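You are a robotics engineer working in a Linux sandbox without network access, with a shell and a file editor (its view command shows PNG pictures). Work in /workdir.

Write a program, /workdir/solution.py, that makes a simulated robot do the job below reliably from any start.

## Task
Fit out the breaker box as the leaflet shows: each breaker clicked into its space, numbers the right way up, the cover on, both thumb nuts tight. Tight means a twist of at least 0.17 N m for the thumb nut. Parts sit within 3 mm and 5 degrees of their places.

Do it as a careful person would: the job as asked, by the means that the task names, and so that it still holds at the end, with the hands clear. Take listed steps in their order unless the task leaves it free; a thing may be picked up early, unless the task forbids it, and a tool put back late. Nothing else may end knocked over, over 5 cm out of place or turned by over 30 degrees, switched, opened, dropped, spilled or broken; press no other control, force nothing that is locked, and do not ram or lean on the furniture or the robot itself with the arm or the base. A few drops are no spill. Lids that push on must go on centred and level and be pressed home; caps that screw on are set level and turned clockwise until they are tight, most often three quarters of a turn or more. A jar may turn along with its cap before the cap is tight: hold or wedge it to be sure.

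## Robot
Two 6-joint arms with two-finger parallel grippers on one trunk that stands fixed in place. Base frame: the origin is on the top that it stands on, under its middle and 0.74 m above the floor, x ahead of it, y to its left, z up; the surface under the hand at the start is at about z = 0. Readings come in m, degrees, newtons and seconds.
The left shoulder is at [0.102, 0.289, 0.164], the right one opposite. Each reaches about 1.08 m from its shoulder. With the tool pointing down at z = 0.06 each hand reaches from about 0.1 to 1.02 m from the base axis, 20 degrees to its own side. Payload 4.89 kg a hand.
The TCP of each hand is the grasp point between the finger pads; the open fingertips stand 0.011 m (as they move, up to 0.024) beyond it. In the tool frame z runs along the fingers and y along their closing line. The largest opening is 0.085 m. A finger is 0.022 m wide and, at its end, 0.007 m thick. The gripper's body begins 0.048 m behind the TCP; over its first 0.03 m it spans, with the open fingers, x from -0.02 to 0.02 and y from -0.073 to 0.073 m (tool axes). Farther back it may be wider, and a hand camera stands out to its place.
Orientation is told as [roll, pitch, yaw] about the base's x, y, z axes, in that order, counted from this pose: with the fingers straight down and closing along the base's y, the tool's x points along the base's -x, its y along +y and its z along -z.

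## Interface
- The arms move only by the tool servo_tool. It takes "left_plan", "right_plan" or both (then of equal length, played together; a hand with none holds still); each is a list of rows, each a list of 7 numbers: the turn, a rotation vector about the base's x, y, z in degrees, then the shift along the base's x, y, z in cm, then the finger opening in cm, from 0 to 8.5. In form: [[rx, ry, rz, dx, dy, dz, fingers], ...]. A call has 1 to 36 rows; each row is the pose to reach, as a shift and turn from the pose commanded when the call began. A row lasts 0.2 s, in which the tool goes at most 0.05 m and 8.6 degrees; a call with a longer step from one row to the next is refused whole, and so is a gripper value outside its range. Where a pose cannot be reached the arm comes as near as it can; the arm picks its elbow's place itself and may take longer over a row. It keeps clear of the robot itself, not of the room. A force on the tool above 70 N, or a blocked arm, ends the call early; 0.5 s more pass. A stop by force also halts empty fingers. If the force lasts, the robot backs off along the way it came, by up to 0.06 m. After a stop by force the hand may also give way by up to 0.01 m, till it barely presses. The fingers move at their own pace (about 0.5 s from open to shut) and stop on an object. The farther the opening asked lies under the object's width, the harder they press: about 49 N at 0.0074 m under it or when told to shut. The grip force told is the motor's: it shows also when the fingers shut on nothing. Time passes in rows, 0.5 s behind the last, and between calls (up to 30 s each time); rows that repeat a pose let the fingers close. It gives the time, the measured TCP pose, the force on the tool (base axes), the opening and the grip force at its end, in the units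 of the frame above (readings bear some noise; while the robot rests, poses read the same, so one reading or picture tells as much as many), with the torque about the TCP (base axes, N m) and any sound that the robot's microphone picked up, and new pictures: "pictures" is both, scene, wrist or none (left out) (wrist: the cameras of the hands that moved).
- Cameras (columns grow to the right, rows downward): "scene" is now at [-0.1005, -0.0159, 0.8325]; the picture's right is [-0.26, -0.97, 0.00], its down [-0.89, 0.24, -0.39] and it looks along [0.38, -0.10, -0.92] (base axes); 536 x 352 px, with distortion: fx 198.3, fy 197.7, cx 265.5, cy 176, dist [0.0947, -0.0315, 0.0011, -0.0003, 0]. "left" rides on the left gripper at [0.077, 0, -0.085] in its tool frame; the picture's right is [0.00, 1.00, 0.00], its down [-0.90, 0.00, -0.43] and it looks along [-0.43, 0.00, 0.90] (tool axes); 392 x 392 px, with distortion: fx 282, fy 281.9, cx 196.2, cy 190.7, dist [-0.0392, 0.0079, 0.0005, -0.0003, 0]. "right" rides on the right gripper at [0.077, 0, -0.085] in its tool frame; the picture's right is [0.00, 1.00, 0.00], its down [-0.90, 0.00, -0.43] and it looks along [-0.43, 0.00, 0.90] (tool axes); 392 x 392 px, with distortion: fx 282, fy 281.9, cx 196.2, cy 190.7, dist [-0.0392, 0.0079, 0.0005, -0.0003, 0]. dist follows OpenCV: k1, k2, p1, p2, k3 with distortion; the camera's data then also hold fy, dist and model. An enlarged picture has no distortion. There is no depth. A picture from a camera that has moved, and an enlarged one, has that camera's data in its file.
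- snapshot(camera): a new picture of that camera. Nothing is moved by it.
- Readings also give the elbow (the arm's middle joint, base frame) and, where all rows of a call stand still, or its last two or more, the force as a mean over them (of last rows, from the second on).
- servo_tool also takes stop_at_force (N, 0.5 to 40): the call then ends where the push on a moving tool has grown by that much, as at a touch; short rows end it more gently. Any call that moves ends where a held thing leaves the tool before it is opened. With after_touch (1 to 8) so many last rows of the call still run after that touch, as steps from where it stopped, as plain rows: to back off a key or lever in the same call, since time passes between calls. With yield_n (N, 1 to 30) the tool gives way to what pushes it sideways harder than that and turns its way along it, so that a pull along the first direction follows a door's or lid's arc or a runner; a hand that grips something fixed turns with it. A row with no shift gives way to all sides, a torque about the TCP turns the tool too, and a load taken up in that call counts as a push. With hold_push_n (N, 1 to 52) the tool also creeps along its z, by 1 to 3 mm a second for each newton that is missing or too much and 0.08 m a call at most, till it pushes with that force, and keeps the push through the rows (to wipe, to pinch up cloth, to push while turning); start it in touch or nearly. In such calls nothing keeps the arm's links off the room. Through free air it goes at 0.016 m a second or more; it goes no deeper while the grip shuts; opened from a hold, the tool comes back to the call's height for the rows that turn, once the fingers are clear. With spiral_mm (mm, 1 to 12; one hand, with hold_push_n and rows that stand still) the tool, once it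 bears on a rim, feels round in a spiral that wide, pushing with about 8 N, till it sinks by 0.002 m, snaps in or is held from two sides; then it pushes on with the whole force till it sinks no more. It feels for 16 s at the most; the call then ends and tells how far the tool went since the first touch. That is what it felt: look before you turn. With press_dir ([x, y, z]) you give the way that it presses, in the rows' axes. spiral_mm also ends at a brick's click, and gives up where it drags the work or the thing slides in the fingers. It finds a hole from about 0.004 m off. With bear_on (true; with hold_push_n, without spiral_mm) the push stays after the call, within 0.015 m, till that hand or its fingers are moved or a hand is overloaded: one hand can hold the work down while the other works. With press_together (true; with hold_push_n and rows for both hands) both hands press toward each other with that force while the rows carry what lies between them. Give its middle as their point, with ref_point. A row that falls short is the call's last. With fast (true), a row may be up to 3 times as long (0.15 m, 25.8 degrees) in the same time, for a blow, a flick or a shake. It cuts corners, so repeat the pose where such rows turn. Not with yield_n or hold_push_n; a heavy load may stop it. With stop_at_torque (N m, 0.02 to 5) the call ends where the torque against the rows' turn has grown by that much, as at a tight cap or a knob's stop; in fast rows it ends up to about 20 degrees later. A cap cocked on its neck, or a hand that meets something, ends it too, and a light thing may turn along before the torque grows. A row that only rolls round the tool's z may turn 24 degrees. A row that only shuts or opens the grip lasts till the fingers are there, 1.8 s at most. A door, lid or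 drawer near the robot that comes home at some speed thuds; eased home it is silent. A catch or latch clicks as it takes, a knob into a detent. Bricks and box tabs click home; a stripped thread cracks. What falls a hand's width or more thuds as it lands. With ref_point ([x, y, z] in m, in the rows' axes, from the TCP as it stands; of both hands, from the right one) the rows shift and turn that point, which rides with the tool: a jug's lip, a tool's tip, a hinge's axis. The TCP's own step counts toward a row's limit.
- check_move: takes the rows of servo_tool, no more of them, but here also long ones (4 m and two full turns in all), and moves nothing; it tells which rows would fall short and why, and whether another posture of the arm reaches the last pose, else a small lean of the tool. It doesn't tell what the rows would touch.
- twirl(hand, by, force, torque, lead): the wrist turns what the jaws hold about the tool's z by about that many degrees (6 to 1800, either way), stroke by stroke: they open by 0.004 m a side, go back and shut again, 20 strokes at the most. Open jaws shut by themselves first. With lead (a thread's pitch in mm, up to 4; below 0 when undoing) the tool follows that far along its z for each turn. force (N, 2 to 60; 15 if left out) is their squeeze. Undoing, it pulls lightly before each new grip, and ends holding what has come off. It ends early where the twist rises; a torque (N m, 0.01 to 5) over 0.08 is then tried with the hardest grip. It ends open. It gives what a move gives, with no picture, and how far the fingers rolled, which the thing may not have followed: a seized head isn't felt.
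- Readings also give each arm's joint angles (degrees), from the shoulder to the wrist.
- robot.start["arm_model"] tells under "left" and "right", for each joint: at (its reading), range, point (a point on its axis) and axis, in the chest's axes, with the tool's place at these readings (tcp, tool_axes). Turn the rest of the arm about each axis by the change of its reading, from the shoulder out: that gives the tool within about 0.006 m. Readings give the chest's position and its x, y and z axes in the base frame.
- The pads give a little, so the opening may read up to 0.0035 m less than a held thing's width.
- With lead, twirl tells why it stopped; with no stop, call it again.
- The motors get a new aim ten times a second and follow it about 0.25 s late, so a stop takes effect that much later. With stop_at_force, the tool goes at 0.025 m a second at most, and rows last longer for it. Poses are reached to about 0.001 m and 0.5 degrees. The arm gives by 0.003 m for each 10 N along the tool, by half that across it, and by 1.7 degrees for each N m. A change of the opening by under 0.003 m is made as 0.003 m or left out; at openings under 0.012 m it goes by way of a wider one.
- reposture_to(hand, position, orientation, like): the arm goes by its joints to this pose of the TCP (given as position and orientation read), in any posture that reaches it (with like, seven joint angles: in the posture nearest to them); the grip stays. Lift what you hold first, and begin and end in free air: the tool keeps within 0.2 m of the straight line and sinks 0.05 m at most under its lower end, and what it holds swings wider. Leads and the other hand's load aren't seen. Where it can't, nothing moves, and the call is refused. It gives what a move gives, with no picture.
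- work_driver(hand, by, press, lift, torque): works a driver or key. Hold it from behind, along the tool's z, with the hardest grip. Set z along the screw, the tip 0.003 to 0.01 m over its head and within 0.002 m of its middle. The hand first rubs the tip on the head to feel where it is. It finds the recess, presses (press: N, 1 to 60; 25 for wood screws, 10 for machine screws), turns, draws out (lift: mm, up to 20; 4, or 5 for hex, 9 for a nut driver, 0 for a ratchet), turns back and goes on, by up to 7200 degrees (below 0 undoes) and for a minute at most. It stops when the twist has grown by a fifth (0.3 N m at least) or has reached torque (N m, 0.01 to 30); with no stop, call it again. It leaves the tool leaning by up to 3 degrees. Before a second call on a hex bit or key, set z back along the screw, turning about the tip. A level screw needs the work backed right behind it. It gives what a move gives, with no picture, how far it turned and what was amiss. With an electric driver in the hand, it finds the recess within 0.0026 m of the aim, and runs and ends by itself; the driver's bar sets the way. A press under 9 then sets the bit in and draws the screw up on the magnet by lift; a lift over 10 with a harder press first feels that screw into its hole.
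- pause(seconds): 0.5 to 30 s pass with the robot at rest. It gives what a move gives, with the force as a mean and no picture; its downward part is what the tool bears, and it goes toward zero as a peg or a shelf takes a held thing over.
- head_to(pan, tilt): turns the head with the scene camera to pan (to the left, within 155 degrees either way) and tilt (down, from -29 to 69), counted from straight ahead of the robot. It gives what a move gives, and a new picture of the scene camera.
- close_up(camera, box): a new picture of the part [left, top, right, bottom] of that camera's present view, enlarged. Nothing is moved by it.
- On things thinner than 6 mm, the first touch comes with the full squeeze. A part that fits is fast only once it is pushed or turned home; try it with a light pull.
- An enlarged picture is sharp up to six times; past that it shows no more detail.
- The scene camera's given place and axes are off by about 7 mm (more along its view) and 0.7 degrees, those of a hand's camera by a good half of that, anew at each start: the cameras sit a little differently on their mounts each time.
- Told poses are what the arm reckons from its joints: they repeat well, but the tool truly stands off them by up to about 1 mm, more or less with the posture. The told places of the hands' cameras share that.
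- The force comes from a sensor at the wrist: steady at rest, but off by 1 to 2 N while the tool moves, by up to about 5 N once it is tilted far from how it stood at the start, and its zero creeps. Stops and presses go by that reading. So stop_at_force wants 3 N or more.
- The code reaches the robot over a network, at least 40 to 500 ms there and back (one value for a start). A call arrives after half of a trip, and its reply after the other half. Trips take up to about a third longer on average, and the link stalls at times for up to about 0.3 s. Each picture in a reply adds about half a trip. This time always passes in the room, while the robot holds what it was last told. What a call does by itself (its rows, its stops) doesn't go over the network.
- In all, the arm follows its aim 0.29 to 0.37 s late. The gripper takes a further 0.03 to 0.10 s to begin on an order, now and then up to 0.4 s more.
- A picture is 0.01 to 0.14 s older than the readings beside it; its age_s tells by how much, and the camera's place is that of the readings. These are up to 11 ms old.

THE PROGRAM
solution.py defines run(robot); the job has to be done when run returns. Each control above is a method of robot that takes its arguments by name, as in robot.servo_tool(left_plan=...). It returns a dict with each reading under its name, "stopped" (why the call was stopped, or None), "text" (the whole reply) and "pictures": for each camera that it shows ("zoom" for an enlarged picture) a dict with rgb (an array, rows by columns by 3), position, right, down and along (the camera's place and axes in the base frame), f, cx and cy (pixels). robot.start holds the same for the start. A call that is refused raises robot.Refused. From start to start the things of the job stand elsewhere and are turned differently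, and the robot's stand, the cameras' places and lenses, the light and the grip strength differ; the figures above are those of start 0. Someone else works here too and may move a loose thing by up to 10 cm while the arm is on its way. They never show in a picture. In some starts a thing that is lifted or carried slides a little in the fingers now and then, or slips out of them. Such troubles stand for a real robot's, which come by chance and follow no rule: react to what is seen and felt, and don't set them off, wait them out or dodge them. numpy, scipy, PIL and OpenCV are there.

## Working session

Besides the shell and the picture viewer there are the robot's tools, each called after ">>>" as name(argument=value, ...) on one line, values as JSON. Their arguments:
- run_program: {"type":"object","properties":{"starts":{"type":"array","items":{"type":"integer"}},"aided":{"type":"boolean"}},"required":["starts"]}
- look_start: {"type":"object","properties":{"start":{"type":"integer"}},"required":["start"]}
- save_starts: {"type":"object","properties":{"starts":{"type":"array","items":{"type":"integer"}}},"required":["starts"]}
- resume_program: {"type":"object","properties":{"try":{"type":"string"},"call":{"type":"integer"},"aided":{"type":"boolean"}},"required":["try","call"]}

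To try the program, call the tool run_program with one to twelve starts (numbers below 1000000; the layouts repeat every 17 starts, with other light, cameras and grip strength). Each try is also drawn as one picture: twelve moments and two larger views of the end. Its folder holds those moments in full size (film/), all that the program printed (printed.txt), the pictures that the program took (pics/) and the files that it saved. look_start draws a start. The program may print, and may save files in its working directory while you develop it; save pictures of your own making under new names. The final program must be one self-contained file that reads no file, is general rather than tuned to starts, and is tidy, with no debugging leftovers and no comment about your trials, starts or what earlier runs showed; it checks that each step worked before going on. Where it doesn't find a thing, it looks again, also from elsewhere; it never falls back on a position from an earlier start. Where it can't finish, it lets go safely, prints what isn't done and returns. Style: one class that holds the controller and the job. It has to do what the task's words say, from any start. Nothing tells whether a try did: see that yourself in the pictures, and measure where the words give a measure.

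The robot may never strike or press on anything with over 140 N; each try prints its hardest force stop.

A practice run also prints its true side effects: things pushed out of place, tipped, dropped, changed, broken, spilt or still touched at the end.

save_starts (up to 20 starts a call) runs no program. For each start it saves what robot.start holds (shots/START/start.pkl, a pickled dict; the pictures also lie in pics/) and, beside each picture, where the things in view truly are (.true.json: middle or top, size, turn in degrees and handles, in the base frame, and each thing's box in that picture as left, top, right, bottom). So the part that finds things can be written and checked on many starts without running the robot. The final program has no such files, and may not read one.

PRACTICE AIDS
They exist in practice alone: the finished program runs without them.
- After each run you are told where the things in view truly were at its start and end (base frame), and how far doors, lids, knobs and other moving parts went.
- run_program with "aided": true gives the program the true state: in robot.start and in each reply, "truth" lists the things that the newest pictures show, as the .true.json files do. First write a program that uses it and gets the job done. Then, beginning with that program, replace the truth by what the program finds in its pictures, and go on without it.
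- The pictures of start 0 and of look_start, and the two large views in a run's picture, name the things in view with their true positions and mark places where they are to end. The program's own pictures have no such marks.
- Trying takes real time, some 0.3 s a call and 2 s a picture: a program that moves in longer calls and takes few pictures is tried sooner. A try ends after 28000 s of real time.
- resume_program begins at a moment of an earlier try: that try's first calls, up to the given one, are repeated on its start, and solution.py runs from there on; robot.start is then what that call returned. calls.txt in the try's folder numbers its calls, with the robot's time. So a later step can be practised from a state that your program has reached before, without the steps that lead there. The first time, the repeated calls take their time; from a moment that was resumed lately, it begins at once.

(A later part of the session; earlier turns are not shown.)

View /workdir/tmp/a.png

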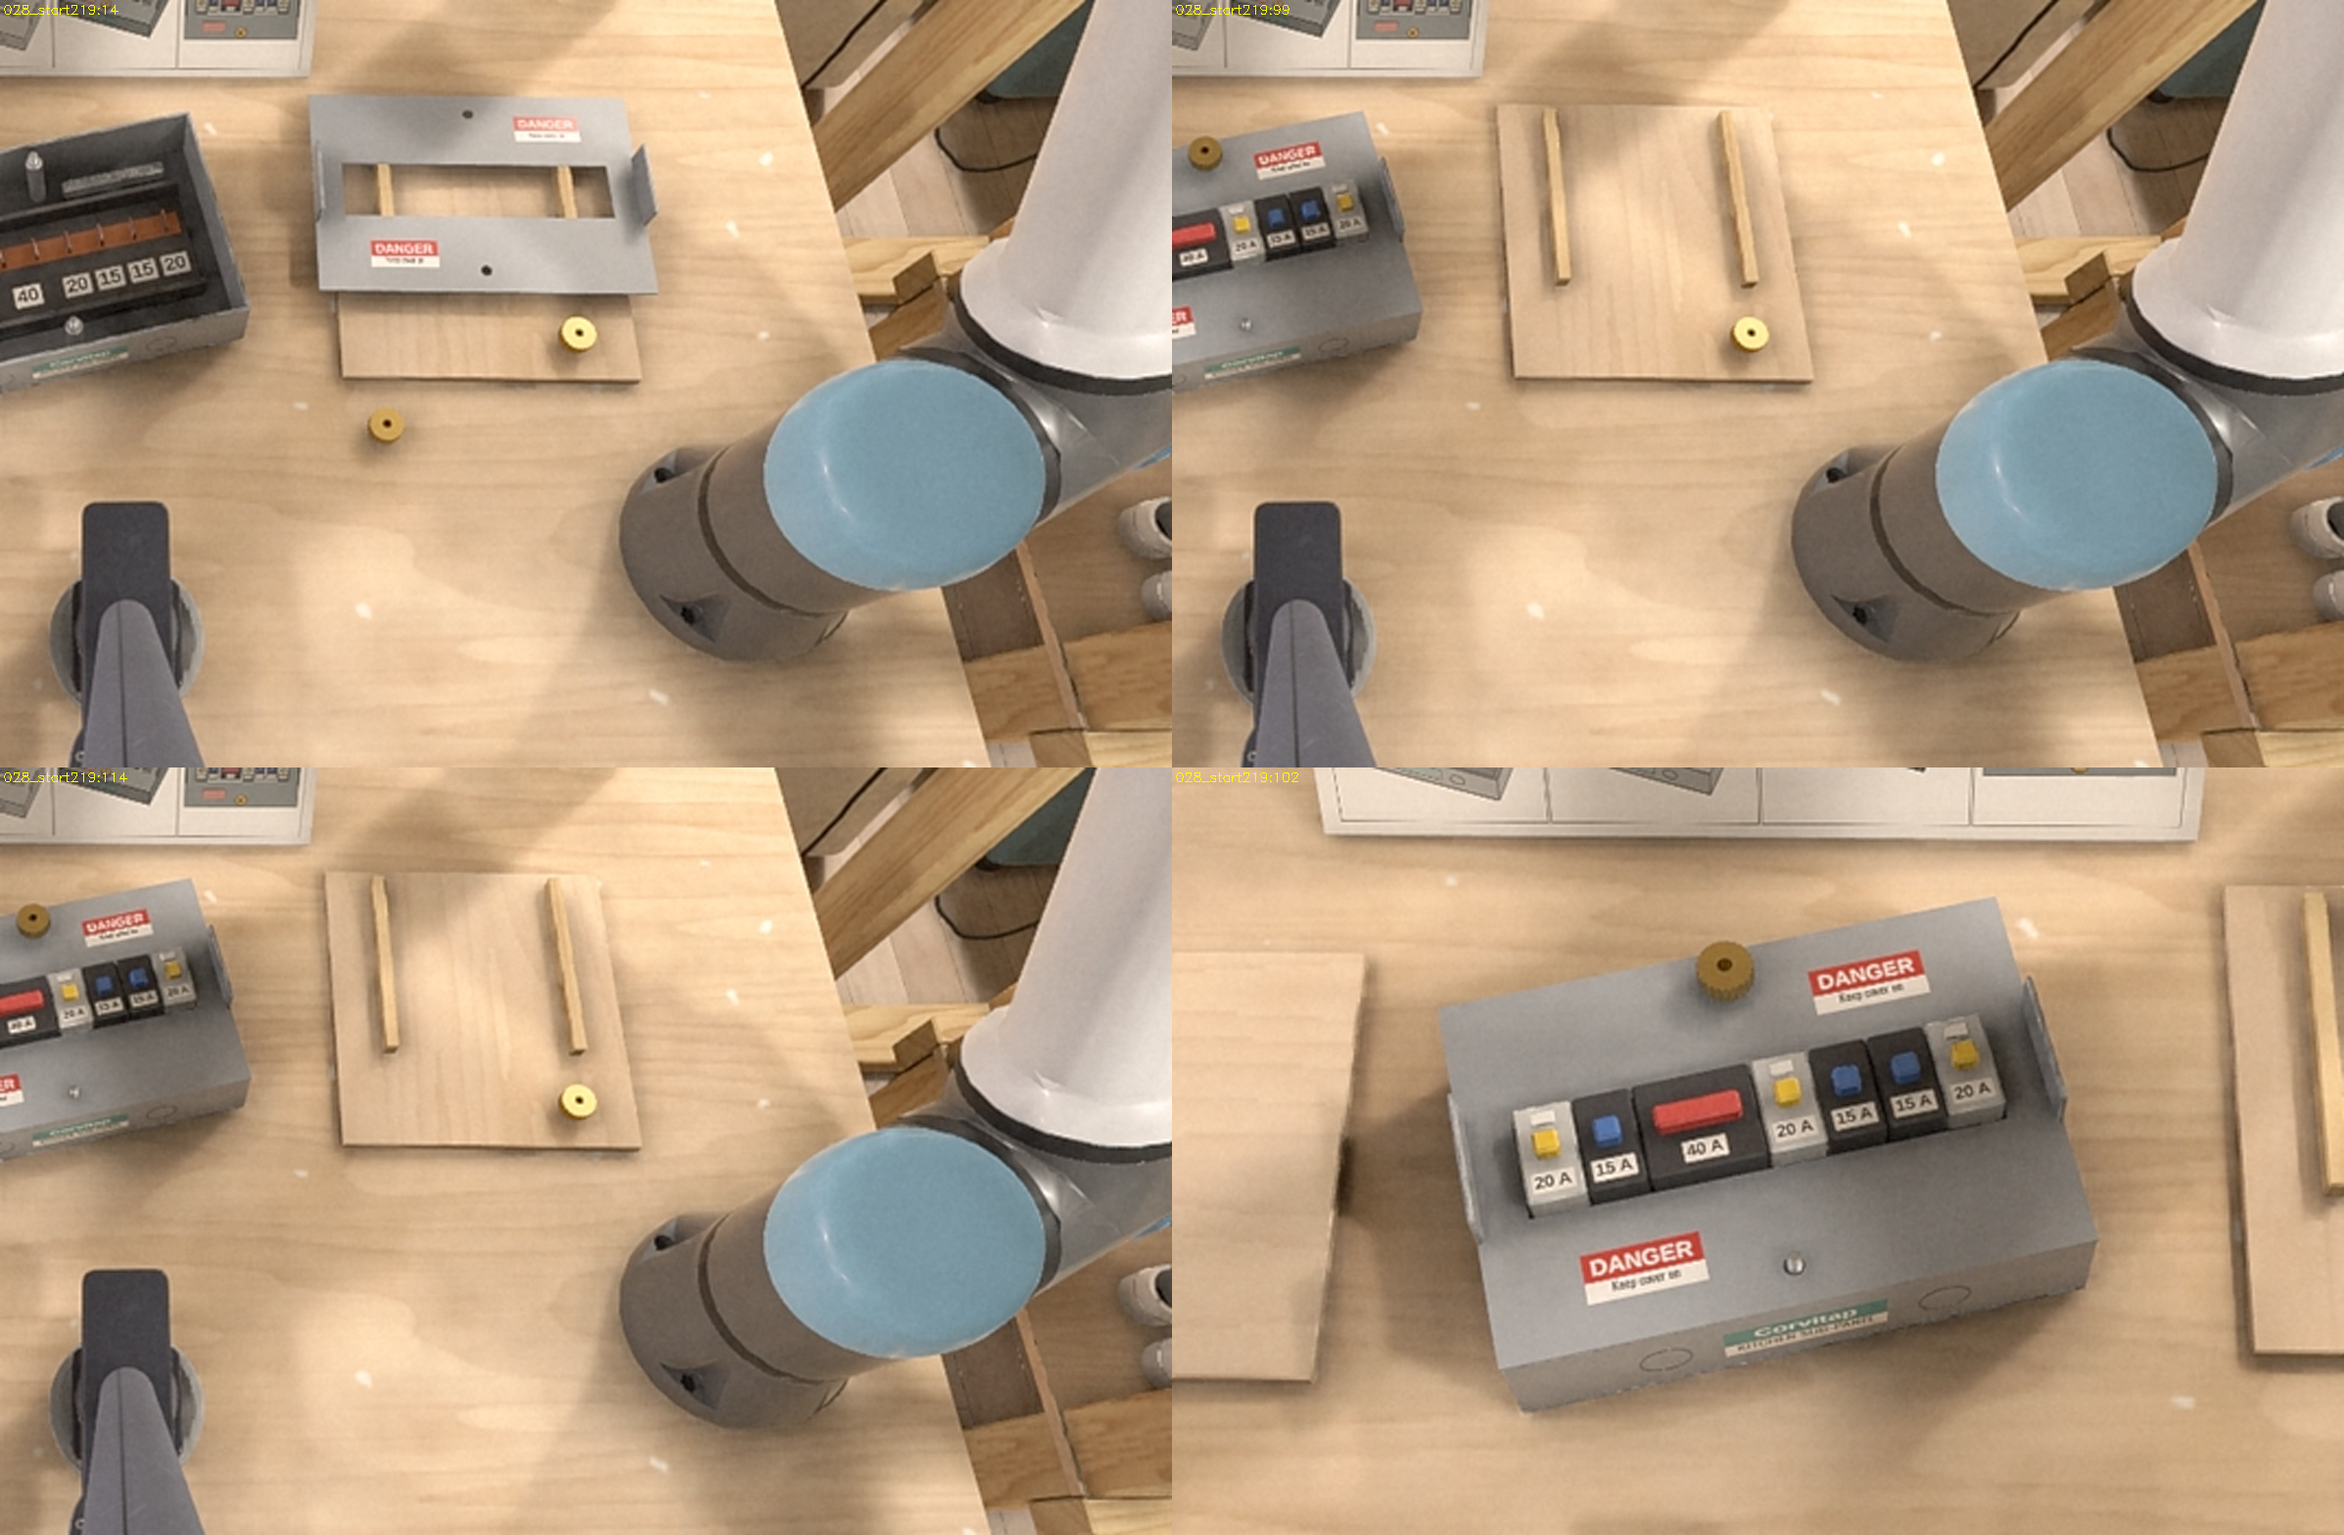

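```bash
cd /workdir; cat src/20_models.py src/30_look.py
```

```text
    # ------------------------------------------------------------------ models of the parts (mm)

    @staticmethod
    def rectangle(x0, x1, y0, y1):
        return [(x0, y0), (x1, y0), (x1, y1), (x0, y1)]

    @staticmethod
    def circle(x, y, radius, sides=12):
        angles = np.arange(sides) * 2 * np.pi / sides
        return list(np.column_stack([x + radius * np.cos(angles), y + radius * np.sin(angles)]))

    def prism(self, outline, low, high, axis=2, bevel=0.0, parts="tsb", shine=0):
        """Edges of an extruded counter-clockwise outline: its top, sides and bottom.

        An edge is a row of: start, end, the normals of its two faces, its bevel, and how much
        lighter its inside is known to be. A flat outline with only a top is a print on a face.
        """
        order = np.roll([0, 1, 2], axis + 1)
        corners, up = np.array(outline, float), np.array([0, 0, 1.0])
        steps = self.unit(np.roll(corners, -1, 0) - corners)
        normals = np.column_stack([steps[:, 1], -steps[:, 0], np.zeros(len(steps))])
        edges = []
        for i, (a, b) in enumerate(zip(corners, np.roll(corners, -1, 0))):
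            convex = self.cross(normals[i - 1], normals[i])[2] > 0
            choices = {"t": ((*a, high), (*b, high), up, normals[i] if high > low else up, bevel),
                       "s": ((*a, low), (*a, high), normals[i - 1], normals[i], bevel * convex),
                       "b": ((*b, low), (*a, low), -up, normals[i], bevel)}
            for part in parts:
                edges.append([*np.array(choices[part][:4])[:, order].ravel(), choices[part][4], shine])
        return edges

    def patch(self, tint, xs, ys, zs, normal=(0, 0, 1), weight=1.0):
        """Spots of one colour on a grid: place, normal, colour and weight."""
        return [[*point, *normal, self.TINTS.index(tint), weight] for point in itertools.product(xs, ys, zs)]

    def model(self, blocks, edges, spots, spacing, **traits):
        """A model with its edges cut into marks: place, direction, two normals, bevel and shine.

        Its traits tell how to search for it: the ways it rests, the turns and the step to try, and
        how far from these it may then lie (mm along and degrees about the base's axes). `slack` is
        the same for a part in the fingers, and `twin` leads to the pose that looks nearly alike.
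        `faces` are the directions that may point up when it is set down; a fall tips it by up to `tips`.
        `handles` are cuboids (centre, turn, half sizes) that can be pinched along their own y.
        """
        marks = []
        for edge in np.array(edges, float):
            way = edge[3:6] - edge[:3]
            count = int(np.linalg.norm(way) / spacing) + 1
            marks += [[*(edge[:3] + way * part) / 1000, *self.unit(way), *edge[6:12], edge[12] / 1000, edge[13]]
                      for part in np.arange(1, count + 1) / (count + 1)]
        spots = np.array(spots, float) / [1000, 1000, 1000, 1, 1, 1, 1, 1]
        marks = np.array(marks)
        middle = (marks[:, :3].min(0) + marks[:, :3].max(0)) / 2
        return Record(solids=self.blocks(blocks), marks=marks, spots=spots, middle=middle, **traits)

    def breaker_model(self, half, body, lever):
        side = [(-38, 0), (38, 0), (38, 45), (22, 45), (22, 60), (-22, 60), (-22, 45), (-38, 45)]
        toggle = half - 6.6
        edges = (self.prism(side, -half, half, axis=0, bevel=0.9)
                 + self.prism(self.rectangle(-toggle, toggle, -3.5, 7), 60, 69, bevel=0.9, parts="ts")
                 + self.prism(self.rectangle(-9, 9, -18.5, -9.5), 60, 60, parts="t", shine=1))
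        across = (4 - half, half - 4)
        spots = (self.patch(body, across, (-33, 33), [45]) + self.patch(body, across, [-5, 10], [60], weight=0.5)
                 + self.patch(body, across, (-30, 0, 30), [0], (0, 0, -1))
                 + self.patch(lever, [0], [2], [69], weight=2))
        for way in (-1, 1):
            spots += (self.patch(body, [way * half], (-33, 0, 33), (5, 40), (way, 0, 0))
                      + self.patch(body, [way * half], (-17, 17), [55], (way, 0, 0))
                      + self.patch(body, across, [way * 38], (6, 39), (0, way, 0))
                      + self.patch(lever, [way * toggle], [2], [65], (way, 0, 0), weight=2)
                      + self.patch(lever, [0], [1.75 + way * 5.25], [65], (0, way, 0)))
        blocks = [(-half, half, -38, 38, 0, 45), (-half, half, -22, 22, 45, 60), (-toggle, toggle, -3.5, 7, 60, 69)]
        rests = [self.frame((0, 0, height / 1000 + 0.005), turn) @ self.frame((0, 0, -0.028))
                 for height, turn in ((28, (0, 0, 0)), (half, (0, 90, 0)), (38, (90, 0, 0)))]
        handles = [((0, 0, 22.5), (0, 0, 0), (half, 38, 22.5)), ((0, 0, 52.5), (0, 0, 0), (half, 22, 7.5)),
                   ((0, 0, 22.5), (0, 0, 90), (38, half, 22.5)), ((0, 0, 30), (0, 0, 90), (22, half, 30)),
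                   *(((0, y, 22.5), (90, 0, 0), (half, 22.5, 8)) for y in (-30, 30))]
        return self.model(blocks, edges, spots, 3.5, rests=rests, yaws=range(0, 360, 10), step=0.006,
                          spread=(6, 6, 5, 8, 8, 8), flat=2.5, slack=(2, 0.1, 2, 0.1, 3, 0.1),
                          twin=self.frame(turn=(0, 0, 180)), grasps=self.breaker_grasps(half), tips=180,
                          faces=[(0, 0, 1), (1, 0, 0), (-1, 0, 0), (0, 1, 0), (0, -1, 0)], handles=handles)

    def box_model(self):
        edges = (self.prism(self.rectangle(-125, 125, -85, 85), 0, 55)
                 + self.prism(self.rectangle(-122, 122, -82, 82)[::-1], 3, 55, parts="t"))
        spots = self.patch("copper", np.arange(-76.2, 77, 25.4), [16], [11], weight=2)
        for _, x in self.SPACES:
            edges += self.prism(self.rectangle(x - 10, x + 10, -26, -10), 11, 11, parts="t", shine=1)
            spots += self.patch("light", [x], [-18], [11], weight=2)
        spots += self.patch("grey", (-115, -60, 0, 60, 115), (-75, 75), [55])
        blocks = [(-125, 125, -85, 85, 0, 3), (-110, 110, -45, 45, 0, 11)]
        for way in (-1, 1):
            blocks += [(122 * way, 125 * way, -85, 85, 0, 55), (-125, 125, 82 * way, 85 * way, 0, 55),
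                       (-104, 104, 38.3 * way, 45 * way, 0, 27), (-5, 5, 63 * way, 73 * way, 0, 55),
                       (-3, 3, 65 * way, 71 * way, 55, 67)]
        return self.model(blocks, edges, spots, 5, rests=[np.eye(4)], yaws=range(0, 360, 5), step=0.007,
                          spread=(10, 10, 2, 0.3, 0.3, 5), flat=5)

    def cover_model(self):
        edges = (self.prism(self.rectangle(-125, 125, -85, 85), 0, 2, parts="t")
                 + self.prism(self.rectangle(-102.4, 102.4, -22.9, 22.9)[::-1], 0, 2, parts="t"))
        spots = (self.patch("grey", (-115, -60, 0, 60, 115), (-78, -30, 30, 78), [2])
                 + self.patch("wood", (-95, 0, 95), (-8, 8), [0]))
        blocks = []
        for way in (-1, 1):
            edges += (self.prism(self.rectangle(60 * way - 25, 60 * way + 25, 55 * way - 11, 55 * way + 11), 2, 2,
                                 parts="t")
                      + self.prism(self.circle(0, 68 * way, 4.3), 2, 2, parts="t")
                      + self.prism(self.rectangle(123.5 * way - 1.5, 123.5 * way + 1.5, -30, 30), 2, 26, parts="t"))
            spots += self.patch("red", 60 * way + np.array([-22, 22]), [55 * way + 6], [2])
            blocks += [(-125, 125, 22.9 * way, 85 * way, 0, 2), (102.4 * way, 125 * way, -85, 85, 0, 2),
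                       (122 * way, 125 * way, -30, 30, 0, 26)]
        return self.model(blocks, edges, spots, 5, rests=[self.frame((0, 0, 0.02))], yaws=range(0, 360, 5),
                          step=0.007, spread=(10, 10, 8, 3, 3, 5), flat=0.6, slack=(2, 0.2, 2, 2, 2, 0.2),
                          twin=np.eye(4), grasps=self.cover_grasps(), tips=40, faces=[(0, 0, 1)],
                          handles=[((x, 0, 14), (0, 0, 90), (30, 1.5, 12)) for x in (-123.5, 123.5)])

    def nut_model(self):
        """A knurled disc on a narrower collar; it rests upright, aslant on the collar, on its side or on its top."""
        edges = (self.prism(self.circle(0, 0, 12.25, 24), 6, 16, bevel=0.5, parts="tb")
                 + self.prism(self.circle(0, 0, 7.5, 16), 0, 6, parts="b")
                 + self.prism(self.circle(0, 0, 3.1), 0, 16, parts="tb", shine=-1))
        spots = self.patch("dark", [0], [0], [16]) + self.patch("dark", [0], [0], [0], (0, 0, -1))
        for x, y in self.circle(0, 0, 1, 8):
            spots += (self.patch("brass", [8.5 * x], [8.5 * y], [16])
                      + self.patch("brass", [9.5 * x], [9.5 * y], [6], (0, 0, -1))
                      + self.patch("brass", [12.2 * x], [12.2 * y], [11], (x, y, 0), 0.5))
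        blocks = [(-12, 12, -5, 5, 6, 16), (-5, 5, -12, 12, 6, 16), (-9, 9, -9, 9, 6, 16), (-6, 6, -6, 6, 0, 6)]
        rests = [self.frame((0, 0, height), (tilt, 0, 0)) @ self.frame((0, 0, -0.008))
                 for height, tilt in ((0.012, 0), (0.015, 50), (0.016, 90), (0.012, 180))]
        handles = [((0, 0, 11), (0, 0, spin), (4, 12.5, 5)) for spin in range(0, 180, 15)]
        handles += [((0, 0, 8), (90, 0, 0), (6, 8, 6))] * 3
        return self.model(blocks, edges, spots, 3, rests=rests, yaws=range(0, 360, 20), step=0.004, handles=handles,
                          spread=(4, 4, 5, 1.2, 1.2, 5), flat=14, slack=(2, 0.2, 0.5, 0.1, 0.7, 0.1),
                          twin=self.frame((0, 0, 0.022), (180, 0, 0)), grasps=self.nut_grasps(), tips=180,
                          faces=[(0, 0, 1), (0, 0, -1)] + [(x, y, 0) for x, y in self.circle(0, 0, 1)])

    def leaflet_model(self):
        """The leaflet in a frame that leans with its face: x across, y up the face from its lower edge."""
        edges = self.prism(self.rectangle(-210, 210, 0, 297), 0, 0, parts="t")
        spots = self.patch("light", np.linspace(-200, 200, 5), (8, 140, 245), [0])
        return self.model([(-210, 210, 0, 300, -10, 0), (-210, 210, 0, 220, -160, 0)], edges, spots, 12,
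                          rests=[self.frame((0, 0, 0.005), (61.3, 0, 0))], yaws=range(-120, -59, 3), step=0.01,
                          spread=(15, 15, 0.1, 0.1, 0.1, 4), flat=0)

    def joined(self, parts):
        """One model from (pose, model) pairs."""
        def moved(pose, rows, directions):
            rows = rows.copy()
            rows[:, :3] = self.carry(pose, rows[:, :3])
            for k in directions:
                rows[:, k:k + 3] = rows[:, k:k + 3] @ pose[:3, :3].T
            return rows
        return Record(solids=np.vstack([self.placed(pose, model.solids) for pose, model in parts]),
                      marks=np.vstack([moved(pose, model.marks, (3, 6, 9)) for pose, model in parts]),
                      spots=np.vstack([moved(pose, model.spots, (3,)) for pose, model in parts]))

    def add(self, kind, pose):
        thing = Record(kind=kind, model=self.models[kind], pose=pose, seat=None, inspected=None, sure=False,
                       moved=False, failures=0)
        self.things.append(thing)
        return thing

    # ------------------------------------------------------------------ taking pictures

    def picture(self, camera, around=None):
        """A view from a hand's or the head's camera, enlarged to the given points if there are any."""
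        lens = self.robot.start["pictures"][camera.name]
        size = np.array(lens["rgb"].shape[1::-1])
        low, high = np.zeros(2), size
        if around is not None:
            whole = Record(camera=camera, holder=self.holder(camera), focal=lens["f"], centre=(lens["cx"], lens["cy"]))
            pixels = self.project(whole, around)[0]
            half = np.minimum(1, max((np.ptp(pixels, axis=0) / size).max(), 1 / 6)) * size / 2
            middle = np.clip((pixels.min(0) + pixels.max(0)) / 2, half, size - half)
            low, high = middle - half, middle + half
        shot = self.call("close_up", camera=camera.name, box=[round(v) for v in (*low, *high)])["pictures"]["zoom"]
        view = Record(camera=camera, holder=self.holder(camera), focal=shot["f"], centre=(shot["cx"], shot["cy"]),
                      rgb=shot["rgb"], robot=np.vstack([self.mast[:-1]] + [self.body(arm) for arm in self.arms
                                                                           if arm is not camera]))
        if camera is not self.head:
            fingers = self.gripper(float(self.reading(camera, "opening")))[:-1]
            view.robot = np.vstack([view.robot, self.links(camera, self.angles(camera))[1][:5],
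                                    self.placed(view.holder, fingers)])
        return self.develop(view)

    def develop(self, view):
        """Adds the picture's tones, for edges, and its colours as told from those of the wooden top."""
        rgb = cv2.GaussianBlur(view.rgb.astype(np.float32), (0, 0), 0.7)
        view.size = np.array(rgb.shape[1::-1])
        view.tone = np.sqrt(rgb + 6) @ np.array([[0.3, 1.2, -0.6], [0.45, 0, 1.2], [0.25, -1.2, -0.6]], np.float32)
        red, green, blue = np.log(rgb + 8).transpose(2, 0, 1)
        light, warm, yellow = (red + green + blue) / 3, red - blue, 2 * green - red - blue
        lit = light > np.log(60)
        if view.camera.wood is None:
            wood = lit & (abs(warm - np.percentile(warm[lit], 80)) < 0.12)
            view.camera.wood = [np.median(channel[wood]) for channel in (light, warm, yellow)]
        warm, yellow = warm - view.camera.wood[1], yellow - view.camera.wood[2]
        wood = lit & (abs(warm) < 0.1)
        light = light - (np.median(light[wood]) if wood.mean() > 0.1 else view.camera.wood[0])
        view.colours = np.dstack([0.6 * light, warm, 0.7 * yellow])
        grey = (-warm - 0.17) / 0.1
        tints = {"wood": (0.17 - abs(warm)) / 0.1, "grey": grey,
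                 "dark": np.maximum(np.minimum(grey, (-light - 0.25) / 0.2), (-light - 0.75) / 0.3),
                 "light": np.minimum((-warm - 0.12) / 0.1, (light + 0.6) / 0.25),
                 "red": (-yellow - 0.25) / 0.15, "yellow": np.minimum(yellow - 0.2, warm - 0.15) / 0.15,
                 "blue": (-warm - 0.6) / 0.15, "copper": (warm - 0.15) / 0.15,
                 "brass": np.minimum(yellow - 0.12, warm - 0.1) / 0.08}
        view.tints = np.clip(np.dstack([tints[name] for name in self.TINTS]), -1, 1)
        return view

    def holder(self, camera):
        """The pose of what carries a camera."""
        return self.head.pose if camera is self.head else self.tool(camera)

    def turn_head(self, pan, tilt):
        shot = self.call("head_to", pan=pan, tilt=tilt)["pictures"]["scene"]
        self.head.pose = np.eye(4)
        self.head.pose[:3] = np.column_stack([shot[key] for key in ("right", "down", "along", "position")])

    @staticmethod
    def eye(view):
        return view.holder @ view.camera.mount

    def project(self, view, points):
        """Pixels and depths of points in the base frame."""
        eye = self.eye(view)
        local = (points - eye[:3, 3]) @ eye[:3, :3]
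        depth = np.maximum(local[..., 2], 1e-3)
        return view.focal * local[..., :2] / depth[..., None] + view.centre, depth

    @staticmethod
    def sample(image, pixels):
        """An image's values between its pixels; zero outside."""
        grid = pixels.astype(np.float32).reshape(len(pixels), -1, 2)
        values = cv2.remap(image, grid, None, cv2.INTER_LINEAR)
        return values.reshape(pixels.shape[:-1] + image.shape[2:])

    @staticmethod
    def hidden(eye, points, solids, margin):
        """Which points have one of the solids, grown by the margin, between them and the eye."""
        turns = solids[:, 3:12].reshape(-1, 3, 3)
        start = (points[None] - solids[:, None, :3]) @ turns
        way = (eye - solids[:, None, :3]) @ turns - start + 1e-12
        half = (solids[:, 12:15] + solids[:, 15:] * [1, 1, 0.7] + margin)[:, None]
        near, far = (-np.sign(way) * half - start) / way, (np.sign(way) * half - start) / way
        miss = abs(start[..., 0] * way[..., 1] - start[..., 1] * way[..., 0]) / np.hypot(way[..., 0], way[..., 1])
        beside_round = (solids[:, 15:] > 0) & (miss > half[..., 0])
        return ((np.maximum(near.max(2), 0) < np.minimum(far.min(2), 1)) & ~beside_round).any(0)

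    def viewpoint(self, arm, target, distance, earlier, sight_angle=30, tool_angle=0):
        """The nearest free posture that shows the target, from another side than the earlier views."""
        now, obstacles, neighbour = self.angles(arm), self.obstacles(), self.parked_body(self.other(arm))
        choices = []
        for yaw, tilt in itertools.product(range(0, 360, 20), itertools.product((0, 25, -25), (-10, 3, 22), [0])):
            pose = self.frame(turn=(0, 0, yaw)) @ self.frame(turn=tilt) @ self.TOOL_DOWN
            eye = pose @ arm.mount
            sight = self.unit(eye[:3, :3] @ (0, -0.08, 1))
            pose[:3, 3] = target - distance * sight - eye[:3, 3]
            fresh = all(sight @ self.unit(target - self.eye(view)[:3, 3])
                        < np.cos(np.radians(sight_angle)) and self.apart(pose, view.holder)[1] > tool_angle
                        for view in earlier)
            angles = self.inverse(arm, pose) if fresh else None
            if angles is not None:
                lean = np.degrees(np.arccos(-sight[2]))
                choices.append((np.linalg.norm(angles - now) + abs(lean - 24) / 30, angles, sight))

        def clear(angles, sight):
            beam = self.capsule(target - 0.05 * sight, target - (distance - 0.05) * sight, 0.015)[None]
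            robot = np.vstack([self.mast, neighbour, self.links(arm, angles)[1][:5]])
            hand, own, _ = self.room(arm, angles, self.WIDE, obstacles, neighbour=neighbour)
            return hand > 0.025 and own > 0.015 and self.gap(beam, robot) > 0

        good = (angles for _, angles, sight in sorted(choices, key=lambda choice: choice[0]) if clear(angles, sight))
        return next((angles for angles in itertools.islice(good, 4) if self.route(arm, angles)), None)

    def look(self, arm, target, distance, count, **wishes):
        """Views of a point from as many sides as asked for and as can be had."""
        self.park(self.other(arm))
        views, arm.grip = [], self.WIDE
        for _ in range(count):
            angles = self.viewpoint(arm, np.array(target), distance, views, **wishes)
            if angles is not None:
                self.travel(arm, angles)
                views.append(self.picture(arm))
        return views
```

```bash
cd /workdir; cat src/40_fit.py; cat off.py; sed -n 1,60p tmp/e_plan.py
```

```text
    # ------------------------------------------------------------------ fitting models to pictures

    def visible_marks(self, model, pose, view, others):
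        """The model's marks that a view shows, each put on the side of its bevel that draws the edge."""
        marks, eye = model.marks, self.eye(view)[:3, 3]
        points = self.carry(pose, marks[:, :3])
        toward = self.unit(eye - points) @ pose[:3, :3]
        first, second = (marks[:, 6:9] * toward).sum(1), (marks[:, 9:12] * toward).sum(1)
        pixels = self.project(view, points)[0]
        shown = (np.maximum(first, second) > 0.1) & (pixels > 4).all(1) & (pixels < view.size - 5).all(1)
        shown &= abs((marks[:, 3:6] * toward).sum(1)) < 0.93
        for solids, margin in ((self.placed(pose, model.solids), -0.0004), (others, 0.0005), (view.robot, 0.002)):
            shown[shown] = ~self.hidden(eye, points[shown], solids, margin)
        share = np.where(np.minimum(first, second) > 0.15, 0.5, (first > second) == (first + second > 0))[:, None]
        marks = marks.copy()
        marks[:, :3] -= marks[:, 12:13] * (share * marks[:, 6:9] + (1 - share) * marks[:, 9:12])
        return marks[shown]

    def match(self, marks, pose, view, reach):
        """For each mark: the nearest clear edge across it within reach, the way across, and its weight."""
        points = self.carry(pose, marks[:, :3])
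        pixels, depth = self.project(view, points)
        along = self.unit(self.project(view, points + 1e-4 * marks[:, 3:6] @ pose[:3, :3].T)[0] - pixels)
        across = along[:, ::-1] * [1, -1]
        span = max(2.0, reach * view.focal / np.median(depth))
        offsets = np.arange(-np.ceil(span) - 1, np.ceil(span) + 1.1, 0.5)
        grid = (pixels[:, None, None] + offsets[:, None, None] * across[:, None, None]
                + np.array([[-1.5], [0], [1.5]]) * along[:, None, None])
        tones = self.sample(view.tone, grid).mean(2)
        slopes = tones[:, 2:] - tones[:, :-2]
        strength = np.linalg.norm(slopes, axis=2)
        left, middle, right = strength[:, :-2], strength[:, 1:-1], strength[:, 2:]
        peaks = (middle >= left) & (middle > right) & (slopes[:, 1:-1, 0] * marks[:, 13:] >= 0)
        merit = peaks * middle / (middle + 0.2 * span) * np.exp(-(offsets[2:-2] / span) ** 2)
        best = (np.arange(len(marks)), merit.argmax(1))
        left, middle, right = left[best], middle[best], right[best]
        found = offsets[2:-2][best[1]] + 0.25 * (left - right) / np.minimum(left + right - 2 * middle, -1e-6)
        weight = peaks[best] * np.clip((middle - 0.08) / 0.25, 0, 1)
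        return pixels + np.clip(found, -span - 1, span + 1)[:, None] * across, across, weight, span

    def fit(self, model, pose, views, spread, reaches, others=None, camera=None, axes=np.eye(3)):
        """Moves a model onto the edges in the views; with a camera given, its mount is adjusted too.

        `spread` is how far off the pose may be: mm along and degrees about the given axes.
        Gives the pose, the share of its marks that lie on an edge, and how many marks were seen.
        """
        others = self.table if others is None else others
        pivot = model.marks[:, :3].mean(0)
        start = pose @ self.frame(pivot)
        basis = np.eye(12)
        basis[:3, :3] = basis[3:6, 3:6] = axes
        firmness = basis * np.r_[spread, [5, 5, 5, 0.7, 0.7, 0.7] if camera else [1e-6] * 6] ** -2.0 @ basis.T
        scale = np.tile(np.repeat([0.001, np.pi / 180], 3), 2)
        nominal = np.eye(4) if camera in (None, self.head) else self.CAMERA_MOUNT
        support, count = 0.0, 0
        for step, reach in enumerate(reaches):
            if step % 3 == 0:
                shown = [(view, self.visible_marks(model, pose, view, others)) for view in views]
                shown = [(view, marks) for view, marks in shown if len(marks)]
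            matches = [self.match(marks, pose, view, reach / 1000) for view, marks in shown]
            for _ in range(3):
                centre = pose @ self.frame(pivot)
                shift, turn = self.difference(start, centre)
                slip, twist = self.difference(np.eye(4), np.linalg.inv(nominal) @ (camera.mount if camera else nominal))
                normal = firmness.copy()
                pull = -firmness @ np.r_[shift * 1000, turn, slip * 1000, twist]
                support, count = 0.0, 0
                for (view, marks), (found, across, weight, span) in zip(shown, matches):
                    eye, points = self.eye(view), self.carry(pose, marks[:, :3])
                    local = (points - eye[:3, 3]) @ eye[:3, :3]
                    flat = local[:, :2] / local[:, 2:]
                    error = ((view.focal * flat + view.centre - found) * across).sum(1)
                    slope = np.column_stack([across, -(across * flat).sum(1)]) * view.focal / local[:, 2:]
                    push = slope @ eye[:3, :3].T
                    rows = np.hstack([push, self.cross(points - centre[:3, 3], push),
                                      (view.camera is camera) * np.hstack([-slope, self.cross(slope, local)])]) * scale
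                    trust = weight / (1 + (error / max(0.6, span / 4)) ** 2)
                    normal += rows.T @ (rows * trust[:, None])
                    pull -= rows.T @ (error * trust)
                    tolerance = np.maximum(1.0, 0.0007 * view.focal / local[:, 2])
                    support, count = support + (weight * (abs(error) < tolerance)).sum(), count + len(marks)
                change = np.linalg.solve(normal, pull)
                pose = (self.frame(centre[:3, 3] + change[:3] / 1000, change[3:6])
                        @ self.shifted(pose, -centre[:3, 3]))
                if camera:
                    camera.mount = camera.mount @ self.frame(change[6:9] / 1000, change[9:])
        return pose, support / max(count, 1), count

    def as_seen(self, model, pose, view, others):
        """A model of just the edges that a view shows clearly, each put exactly where it shows."""
        marks = self.visible_marks(model, pose, view, others)
        if len(marks):
            found, _, weight, _ = self.match(marks, pose, view, 0.001)
            pixels, depth = self.project(view, self.carry(pose, marks[:, :3]))
            shifts = (found - pixels) * depth[:, None] / view.focal
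            marks[:, :3] += shifts @ self.eye(view)[:3, :2].T @ pose[:3, :3]
            marks[:, 12] = 0
            marks = marks[(weight > 0.5) & (np.linalg.norm(shifts, axis=1) < 0.001)]
        return Record(solids=model.solids[:0], marks=marks) if len(marks) > 25 else model

    def evidence(self, view, known, blur):
        """Maps of a view's colours and edge directions, blank where the robot or a known thing is in the way."""
        eye = self.eye(view)
        pixels = np.dstack(np.meshgrid(*(np.arange(1, size, 3) for size in view.size)))
        rays = np.dstack([(pixels - view.centre) / view.focal, np.ones(pixels.shape[:2])]) @ eye[:3, :3].T
        ground = (eye[:3, 3] + rays * (0.012 - eye[2, 3]) / np.minimum(rays[..., 2:], -0.05)).reshape(-1, 3)
        covered = self.hidden(eye[:3, 3], ground, np.vstack([view.robot, known]), 0.001).reshape(pixels.shape[:2])
        clear = cv2.resize((~covered).astype(np.float32), tuple(view.size))[..., None]
        width = blur * view.focal / eye[2, 3]
        smooth = cv2.GaussianBlur(view.colours, (0, 0), max(0.5, width / 3))
        down, right = np.gradient(smooth, axis=(0, 1))
        twice = np.dstack([(right ** 2 - down ** 2).sum(2), 2 * (right * down).sum(2)])
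        edges = twice / (np.linalg.norm(twice, axis=2, keepdims=True) + (0.1 / max(2.0, width)) ** 2)
        edges = cv2.GaussianBlur(edges, (0, 0), width / 1.5) * (0.3 + 0.7 * clear)
        return [np.pad(chart.transpose(2, 0, 1), ((0, 0), (1, 1), (1, 1))).astype(np.float32, order="C")
                for chart in (view.tints * clear, edges)]

    def rate(self, model, poses, view, maps, marks=None):
        """How well each of many poses agrees with a view's colours or, given marks, with its edges."""
        rows = (model.spots if marks is None else marks).astype(np.float32).T
        into = np.tensordot(np.linalg.inv(self.eye(view))[:3], poses, (1, 1)).astype(np.float32)
        turns, shifts = np.ascontiguousarray(into[..., :3]), into[..., 3:]
        x, y, z = turns @ rows[:3] + shifts
        z = np.maximum(z, 1e-3)
        x, y = x / z, y / z
        u, v = (np.clip(flat * np.float32(view.focal) + np.float32(centre + 1.5), 0, int(size) + 1).astype(np.int32)
                for flat, centre, size in zip((x, y), view.centre, view.size))
        pixels, toward = v * maps[0].shape[2] + u, -self.unit((turns * shifts).sum(0))
        if marks is None:
            weight = np.maximum(toward @ rows[3:6], 0) * rows[7]
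            value = maps[0].take(pixels + rows[6].astype(np.int32) * maps[0][0].size)
        else:
            weight = np.maximum(toward @ rows[6:9], toward @ rows[9:12]).clip(0, 0.6)
            right, down, ahead = turns @ rows[3:6]
            x, y = right - x * ahead, down - y * ahead
            value = ((maps[1][0].take(pixels) * (y * y - x * x) - 2 * maps[1][1].take(pixels) * x * y)
                     / (x * x + y * y + 1e-9))
        return np.einsum("ij,ij->i", value, weight) / (weight.sum(1) + 1e-6)

    def total(self, model, poses, views, maps, marks=None):
        return np.concatenate([sum(self.rate(model, part, *seen, marks) for seen in zip(views, maps))
                               for part in np.array_split(poses, len(poses) // 500 + 1)])

    def search(self, model, views, maps, area, turns, step):
        """Poses of a model, turned in the given ways, in an area (x0, x1, y0, y1), best first."""
        def spread(turns, cells):
            poses = np.tile(np.array(turns), (len(cells), 1, 1, 1))
            poses[:, :, :2, 3] += cells[:, None]
            return poses.reshape(-1, 4, 4)

        cells = np.dstack(np.meshgrid(np.arange(*area[:2], step), np.arange(*area[2:], step))).reshape(-1, 2)
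        if len(cells) * len(turns) > 200000:
            promise = self.total(model, spread(turns[::len(turns) // 8 + 1], cells), views, maps)
            cells = cells[np.argsort(-promise.reshape(len(cells), -1).max(1))[:200000 // len(turns)]]
        poses = spread(turns, cells)
        scores = self.total(model, poses, views, maps)
        best, marks = np.argsort(-scores)[:16000], model.marks[::max(1, len(model.marks) // 110)]
        return poses[best][np.argsort(-scores[best] - 1.5 * self.total(model, poses[best], views, maps, marks))]

    def heights(self, corner, cells, step):
        """A map of how high the known things stand, in square cells from a corner on."""
        solids = np.vstack([self.obstacles()[1:], *self.uneven])
        ground = np.dstack(np.meshgrid(*(np.arange(count) * step for count in cells), indexing="ij")) + corner
        above = [self.hidden(np.array([*corner, 1000]), np.insert(ground.reshape(-1, 2), 2, z, axis=1),
                             solids[solids[:, 2] < 0.3], 0.0005) for z in np.arange(0.0025, 0.1, 0.005)]
        return 0.005 * np.sum(above, axis=0).reshape(cells)

    def tumbles(self, model, count):
        """Random turns of a fallen thing; many have an edge or a face level."""
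        angles = self.random.uniform(0, 360, (count, 3))
        angles[:, 1] = np.degrees(np.arccos(self.random.uniform(np.cos(np.radians(model.tips)), 1, count)))
        angles = np.where(self.random.uniform(size=(count, 3)) < (0.6, 0.4, 0), 90 * np.round(angles / 90), angles)
        return Rotation.from_euler("zxz", angles, degrees=True).as_matrix()

    @staticmethod
    def varied(scores, places, count):
        """The numbers of the best scores, with no more than a small share from any one patch of the table."""
        patches = np.round(places[:, :2] / 0.04) @ (1, 1000)
        order = np.lexsort((-scores, patches))
        crowded = np.arange(len(order)) - np.searchsorted(patches[order], patches[order]) > count / 20
        return order[np.lexsort((-scores[order], crowded))[:count]]

    def search_fallen(self, model, views, maps, area):
        """Poses of a model that lies anyhow on whatever is in an area, best first: random ones, then refined."""
        def poses_of(turns, middles):
            poses = np.tile(np.eye(4), (len(turns), 1, 1))
            poses[:, :3, :3], poses[:, :3, 3] = turns, middles - turns @ model.middle
            return poses

        def score(poses):
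            return self.total(model, poses, views, maps) + 3 * self.total(model, poses, views, maps, marks)

        marks, tumbles, kept = model.marks[::len(model.marks) // 70 + 1], self.tumbles(model, 40000), []
        low, high = np.array(area[::2]), np.array(area[1::2])
        relief = self.heights(low - 0.16, tuple(((high - low + 0.33) / 0.005).astype(int)), 0.005)
        feet = (marks[::2, :3] - model.middle) @ np.swapaxes(tumbles, 1, 2)
        strides = np.array([relief.shape[1], 1])
        footprints = np.round(0.8 * feet[..., :2] / 0.005).astype(int) @ strides
        places = self.random.uniform(low, high, (len(tumbles), 2))
        for _ in range(24):
            cells = np.round((places - low + 0.16) / 0.005).astype(int) @ strides
            middles = np.column_stack([places, (relief.take(cells[:, None] + footprints) - feet[..., 2]).max(1)])
            poses = poses_of(tumbles, middles)
            likely = self.varied(self.total(model, poses, views, maps), places, 8000)
            best = likely[self.varied(score(poses[likely]), places[likely], 150)]
            kept.append((tumbles[best], middles[best]))
            places = np.vstack([places[best].repeat(100, 0), self.random.uniform(low, high, (25000, 2))])
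            places = self.random.permutation(np.clip(self.random.normal(places, 0.01), low, high))
        turns, middles = map(np.concatenate, zip(*kept))
        for width in (1, 0.7, 0.5, 0.35, 0.25, 0.2):
            steps = self.random.normal(0, width, (len(turns), 50, 6)) * (np.arange(50) > 0)[:, None]
            reach = min(0.25, 0.01 / np.linalg.norm(marks[:, :3] - model.middle, axis=1).mean())
            turns = Rotation.from_rotvec(reach * steps[..., 3:].reshape(-1, 3)).as_matrix() @ turns.repeat(50, 0)
            middles = (middles[:, None] + model.step * steps[..., :3]).reshape(-1, 3)
            scores = score(poses_of(turns, middles)).reshape(-1, 50)
            order = self.varied(scores.max(1), middles[::50], int(0.65 * len(scores)))
            best = 50 * order + scores.argmax(1)[order]
            turns, middles = turns[best], middles[best]
        return poses_of(turns, middles)
import pickle,numpy as np,time,glob,cv2,importlib,sys
from job import *
np.set_printoptions(precision=3,suppress=True,linewidth=200)
def mk(start=0):
    class R: pass
    R.start=pickle.load(open(f'/workdir/shots/{start%17}/start.pkl','rb'))
    j=BreakerBoxJob(R); j.state=dict(j.state)
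    for a in j.arms: setq(j,a,j.parking(a))
    return j
def setq(j,a,q,opening=0.085):
    T=j.forward(a,q)[0]; d=np.degrees(q)
    j.state[a.name+'_joint angles']=[d[0],d[1],0,*d[2:]]; j.state[a.name+'_position']=T[:3,3]
    j.state[a.name+'_orientation']=Rotation.from_matrix((T@j.TOOL_DOWN)[:3,:3]).as_euler('xyz',degrees=True); a.aim=T; j.state[a.name+'_opening']=opening
def view(j,run,i,mount=False):
    d=pickle.load(open(f'{run}/v{i:03d}.pkl','rb'))
    cam={'left':j.arms[0],'right':j.arms[1],'scene':j.head}[d['camera']]
    if mount: cam.mount=d['mount']
    d['robot']=np.vstack([j.mast[:-1],d['robot'][3:]]) if d['robot'][2,2]>0.8 else d['robot']
    v=Record(camera=cam,holder=d['holder'],focal=d['focal'],centre=d['centre'],rgb=d['rgb'],robot=d['robot'],truth=d['truth'],id=i,things=d['things'])
    return j.develop(v)
sys.path.insert(0,'/workdir/tmp')
from mv import tile
def draw(j,v,items,sc=2,others=None):
    im=cv2.resize(v.rgb[:,:,::-1],None,fx=sc,fy=sc,interpolation=cv2.INTER_CUBIC); im=(255*(im/255.)**0.8).astype(np.uint8)
    for k,(m,p) in enumerate(items):
        o=np.vstack([j.table]+[j.placed(q,n.solids) for i,(n,q) in enumerate(items) if i!=k])
        mk_=j.visible_marks(m,p,v,o)
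        for u in j.project(v,j.carry(p,mk_[:,:3]))[0]: cv2.circle(im,tuple(np.round(((u+.5)*sc-.5)*8).astype(int)),8,[(0,255,0),(0,0,255),(255,0,255),(255,255,0),(0,255,255),(255,80,0),(0,140,255)][k%7],-1,cv2.LINE_AA,3)
    return im
def yaw(p): return np.degrees(np.arctan2(p[1,0],p[0,0]))
def truth(run,n): return [t for t in pickle.load(open(run+'/truth.pkl','rb')) if t['name'].endswith(n)]
def calmk(s):
    c=pickle.load(open('/workdir/tmp/cal.pkl','rb'))[s]; j=mk(s)
    for cam,m,w in zip([*j.arms,j.head],c['mounts'],c['wood']): cam.mount=m; cam.wood=w
    j.box=j.add('box',c['box']); return j,f'/workdir/runs/010_start{s}'
DATA=[0,1,2,3,5,6,7,9,10,12,13]
import sys; sys.path.insert(0,'/workdir')
from off import *
def load(run,k=0):
    s=int(run.split('start')[1]); j=mk(s); d=pickle.load(open(sorted(glob.glob(run+'/state*.pkl'))[k],'rb'))
    for kk,p,se,m in d['things']:
        t=j.add(kk,p); t.seat=se
        if kk=='box': j.box=t
    j.surface=d['surface']; j.uneven=d['uneven']; j.furniture=np.vstack([j.furniture,d['furniture'][3:]])
    for t in j.loose('nut'): t.pose=j.frame([*t.pose[:2,3],0.009 if j.gap(j.placed(t.pose,t.model.solids),j.furniture)<0 else 0])
    return j
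def simulate(j,tag,steps=None):
    out=[]
    for name,kind,seats in steps or j.steps():
        for n in range(8):
            t0=time.time(); m=j.plan(j.loose(kind),seats)
            if m is None: out.append('NONE:'+kind+str([ (j.middle(t)*1000).round(0) for t in j.loose(kind)])); print(tag,' '.join(out)); return
            a,t=m.arm,m.thing; T=t.pose@m.grasp.pose; w=j.access(a,t,t.pose,m.grasp,j.obstacles(t)); bad=''
            setq(j,j.other(a),j.parking(a)); a.grip=w.opening
            if not j.route(a,w.hover): bad+='!hover'
            setq(j,a,w.above,m.grasp.width); a.load=Record(thing=t,pose=np.linalg.inv(m.grasp.pose))
            dest=m.place if m.seat is None else j.box.pose@m.seat
            q=j.inverse(a,j.shifted(dest@m.grasp.pose,(0,0,0.08 if kind in j.BREAKERS and m.seat is not None else 0.04 if kind!='nut' else 0.03)))
            t1=time.time(); way=j.route(a,q,True) if q is not None else None
            if not way and q is not None: bad+="!over"; way=j.route(a,q)
            if time.time()-t1>5: bad+="r%.0fs"%(time.time()-t1)
            if not way: bad+='!carry'
            else:
                top=max(p[2,3] for u,v in zip(way,way[1:]) for _,p in j.sweep(a,u,v)) if len(way)>1 else 0
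                if top>0.2: bad+='^%.0f'%(top*1000)
            setq(j,a,q); a.load=None; t.pose=dest; t.moved=True
            lean=lambda T:np.degrees(np.arccos(min(1,-T[2,2])))
            out.append(a.name[0].upper()+t.kind[0]+('*' if m.seat is not None else '(w%.0f %.0f>%.0f%s@%.0f,%.0f)'%(m.grasp.width*1000,lean(T),lean(dest@m.grasp.pose),'' if dest[2,2]>.9 else ' lie',*dest[:2,3]*1000))+bad+('[%.0fs]'%(time.time()-t0) if time.time()-t0>5 else ''))
            if m.seat is not None: t.seat=m.seat; break
    print(tag,' '.join(out),flush=True)
if __name__=='__main__':
    for run in sys.argv[1:]: simulate(load(run),run[5:])
def loadv(run,i):
    s=int(run.split('start')[1]); j=load(run,0); d=pickle.load(open(run+'/v%03d.pkl'%i,'rb')); j.things=[]
    st=pickle.load(open(sorted(glob.glob(run+'/state*.pkl'))[0],'rb'))
    for c,m,w in zip((*j.arms,j.head),st['mounts'],st['wood']): c.mount=m; c.wood=w
    j.head.pose=st['head']
    for kk,p,se in d['things']:
        t=j.add(kk,p); t.seat=se
        if kk=='box': j.box=t
    return j
def why(j,arm,thing,pose,grasp,obstacles):
    tool=pose@grasp.pose
    if tool[2,2]>-0.35: return 'up'
    poses=[tool@j.frame((0,0,-b)) for b in (0,0.02,j.HOVER)]
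    P=[j.inverse(arm,s) for s in poses+[j.shifted(tool,(0,0,j.HOVER))]]
    if any(a is None for a in P): return 'ik'
    nb=j.parked_body(j.other(arm)); R=np.array([j.room(arm,a,min(0.085,grasp.width+0.008),obstacles,neighbour=nb) for a in P])
    return 'hand %.0f own %.0f'%tuple(R.min(0)[:2]*1000)
```

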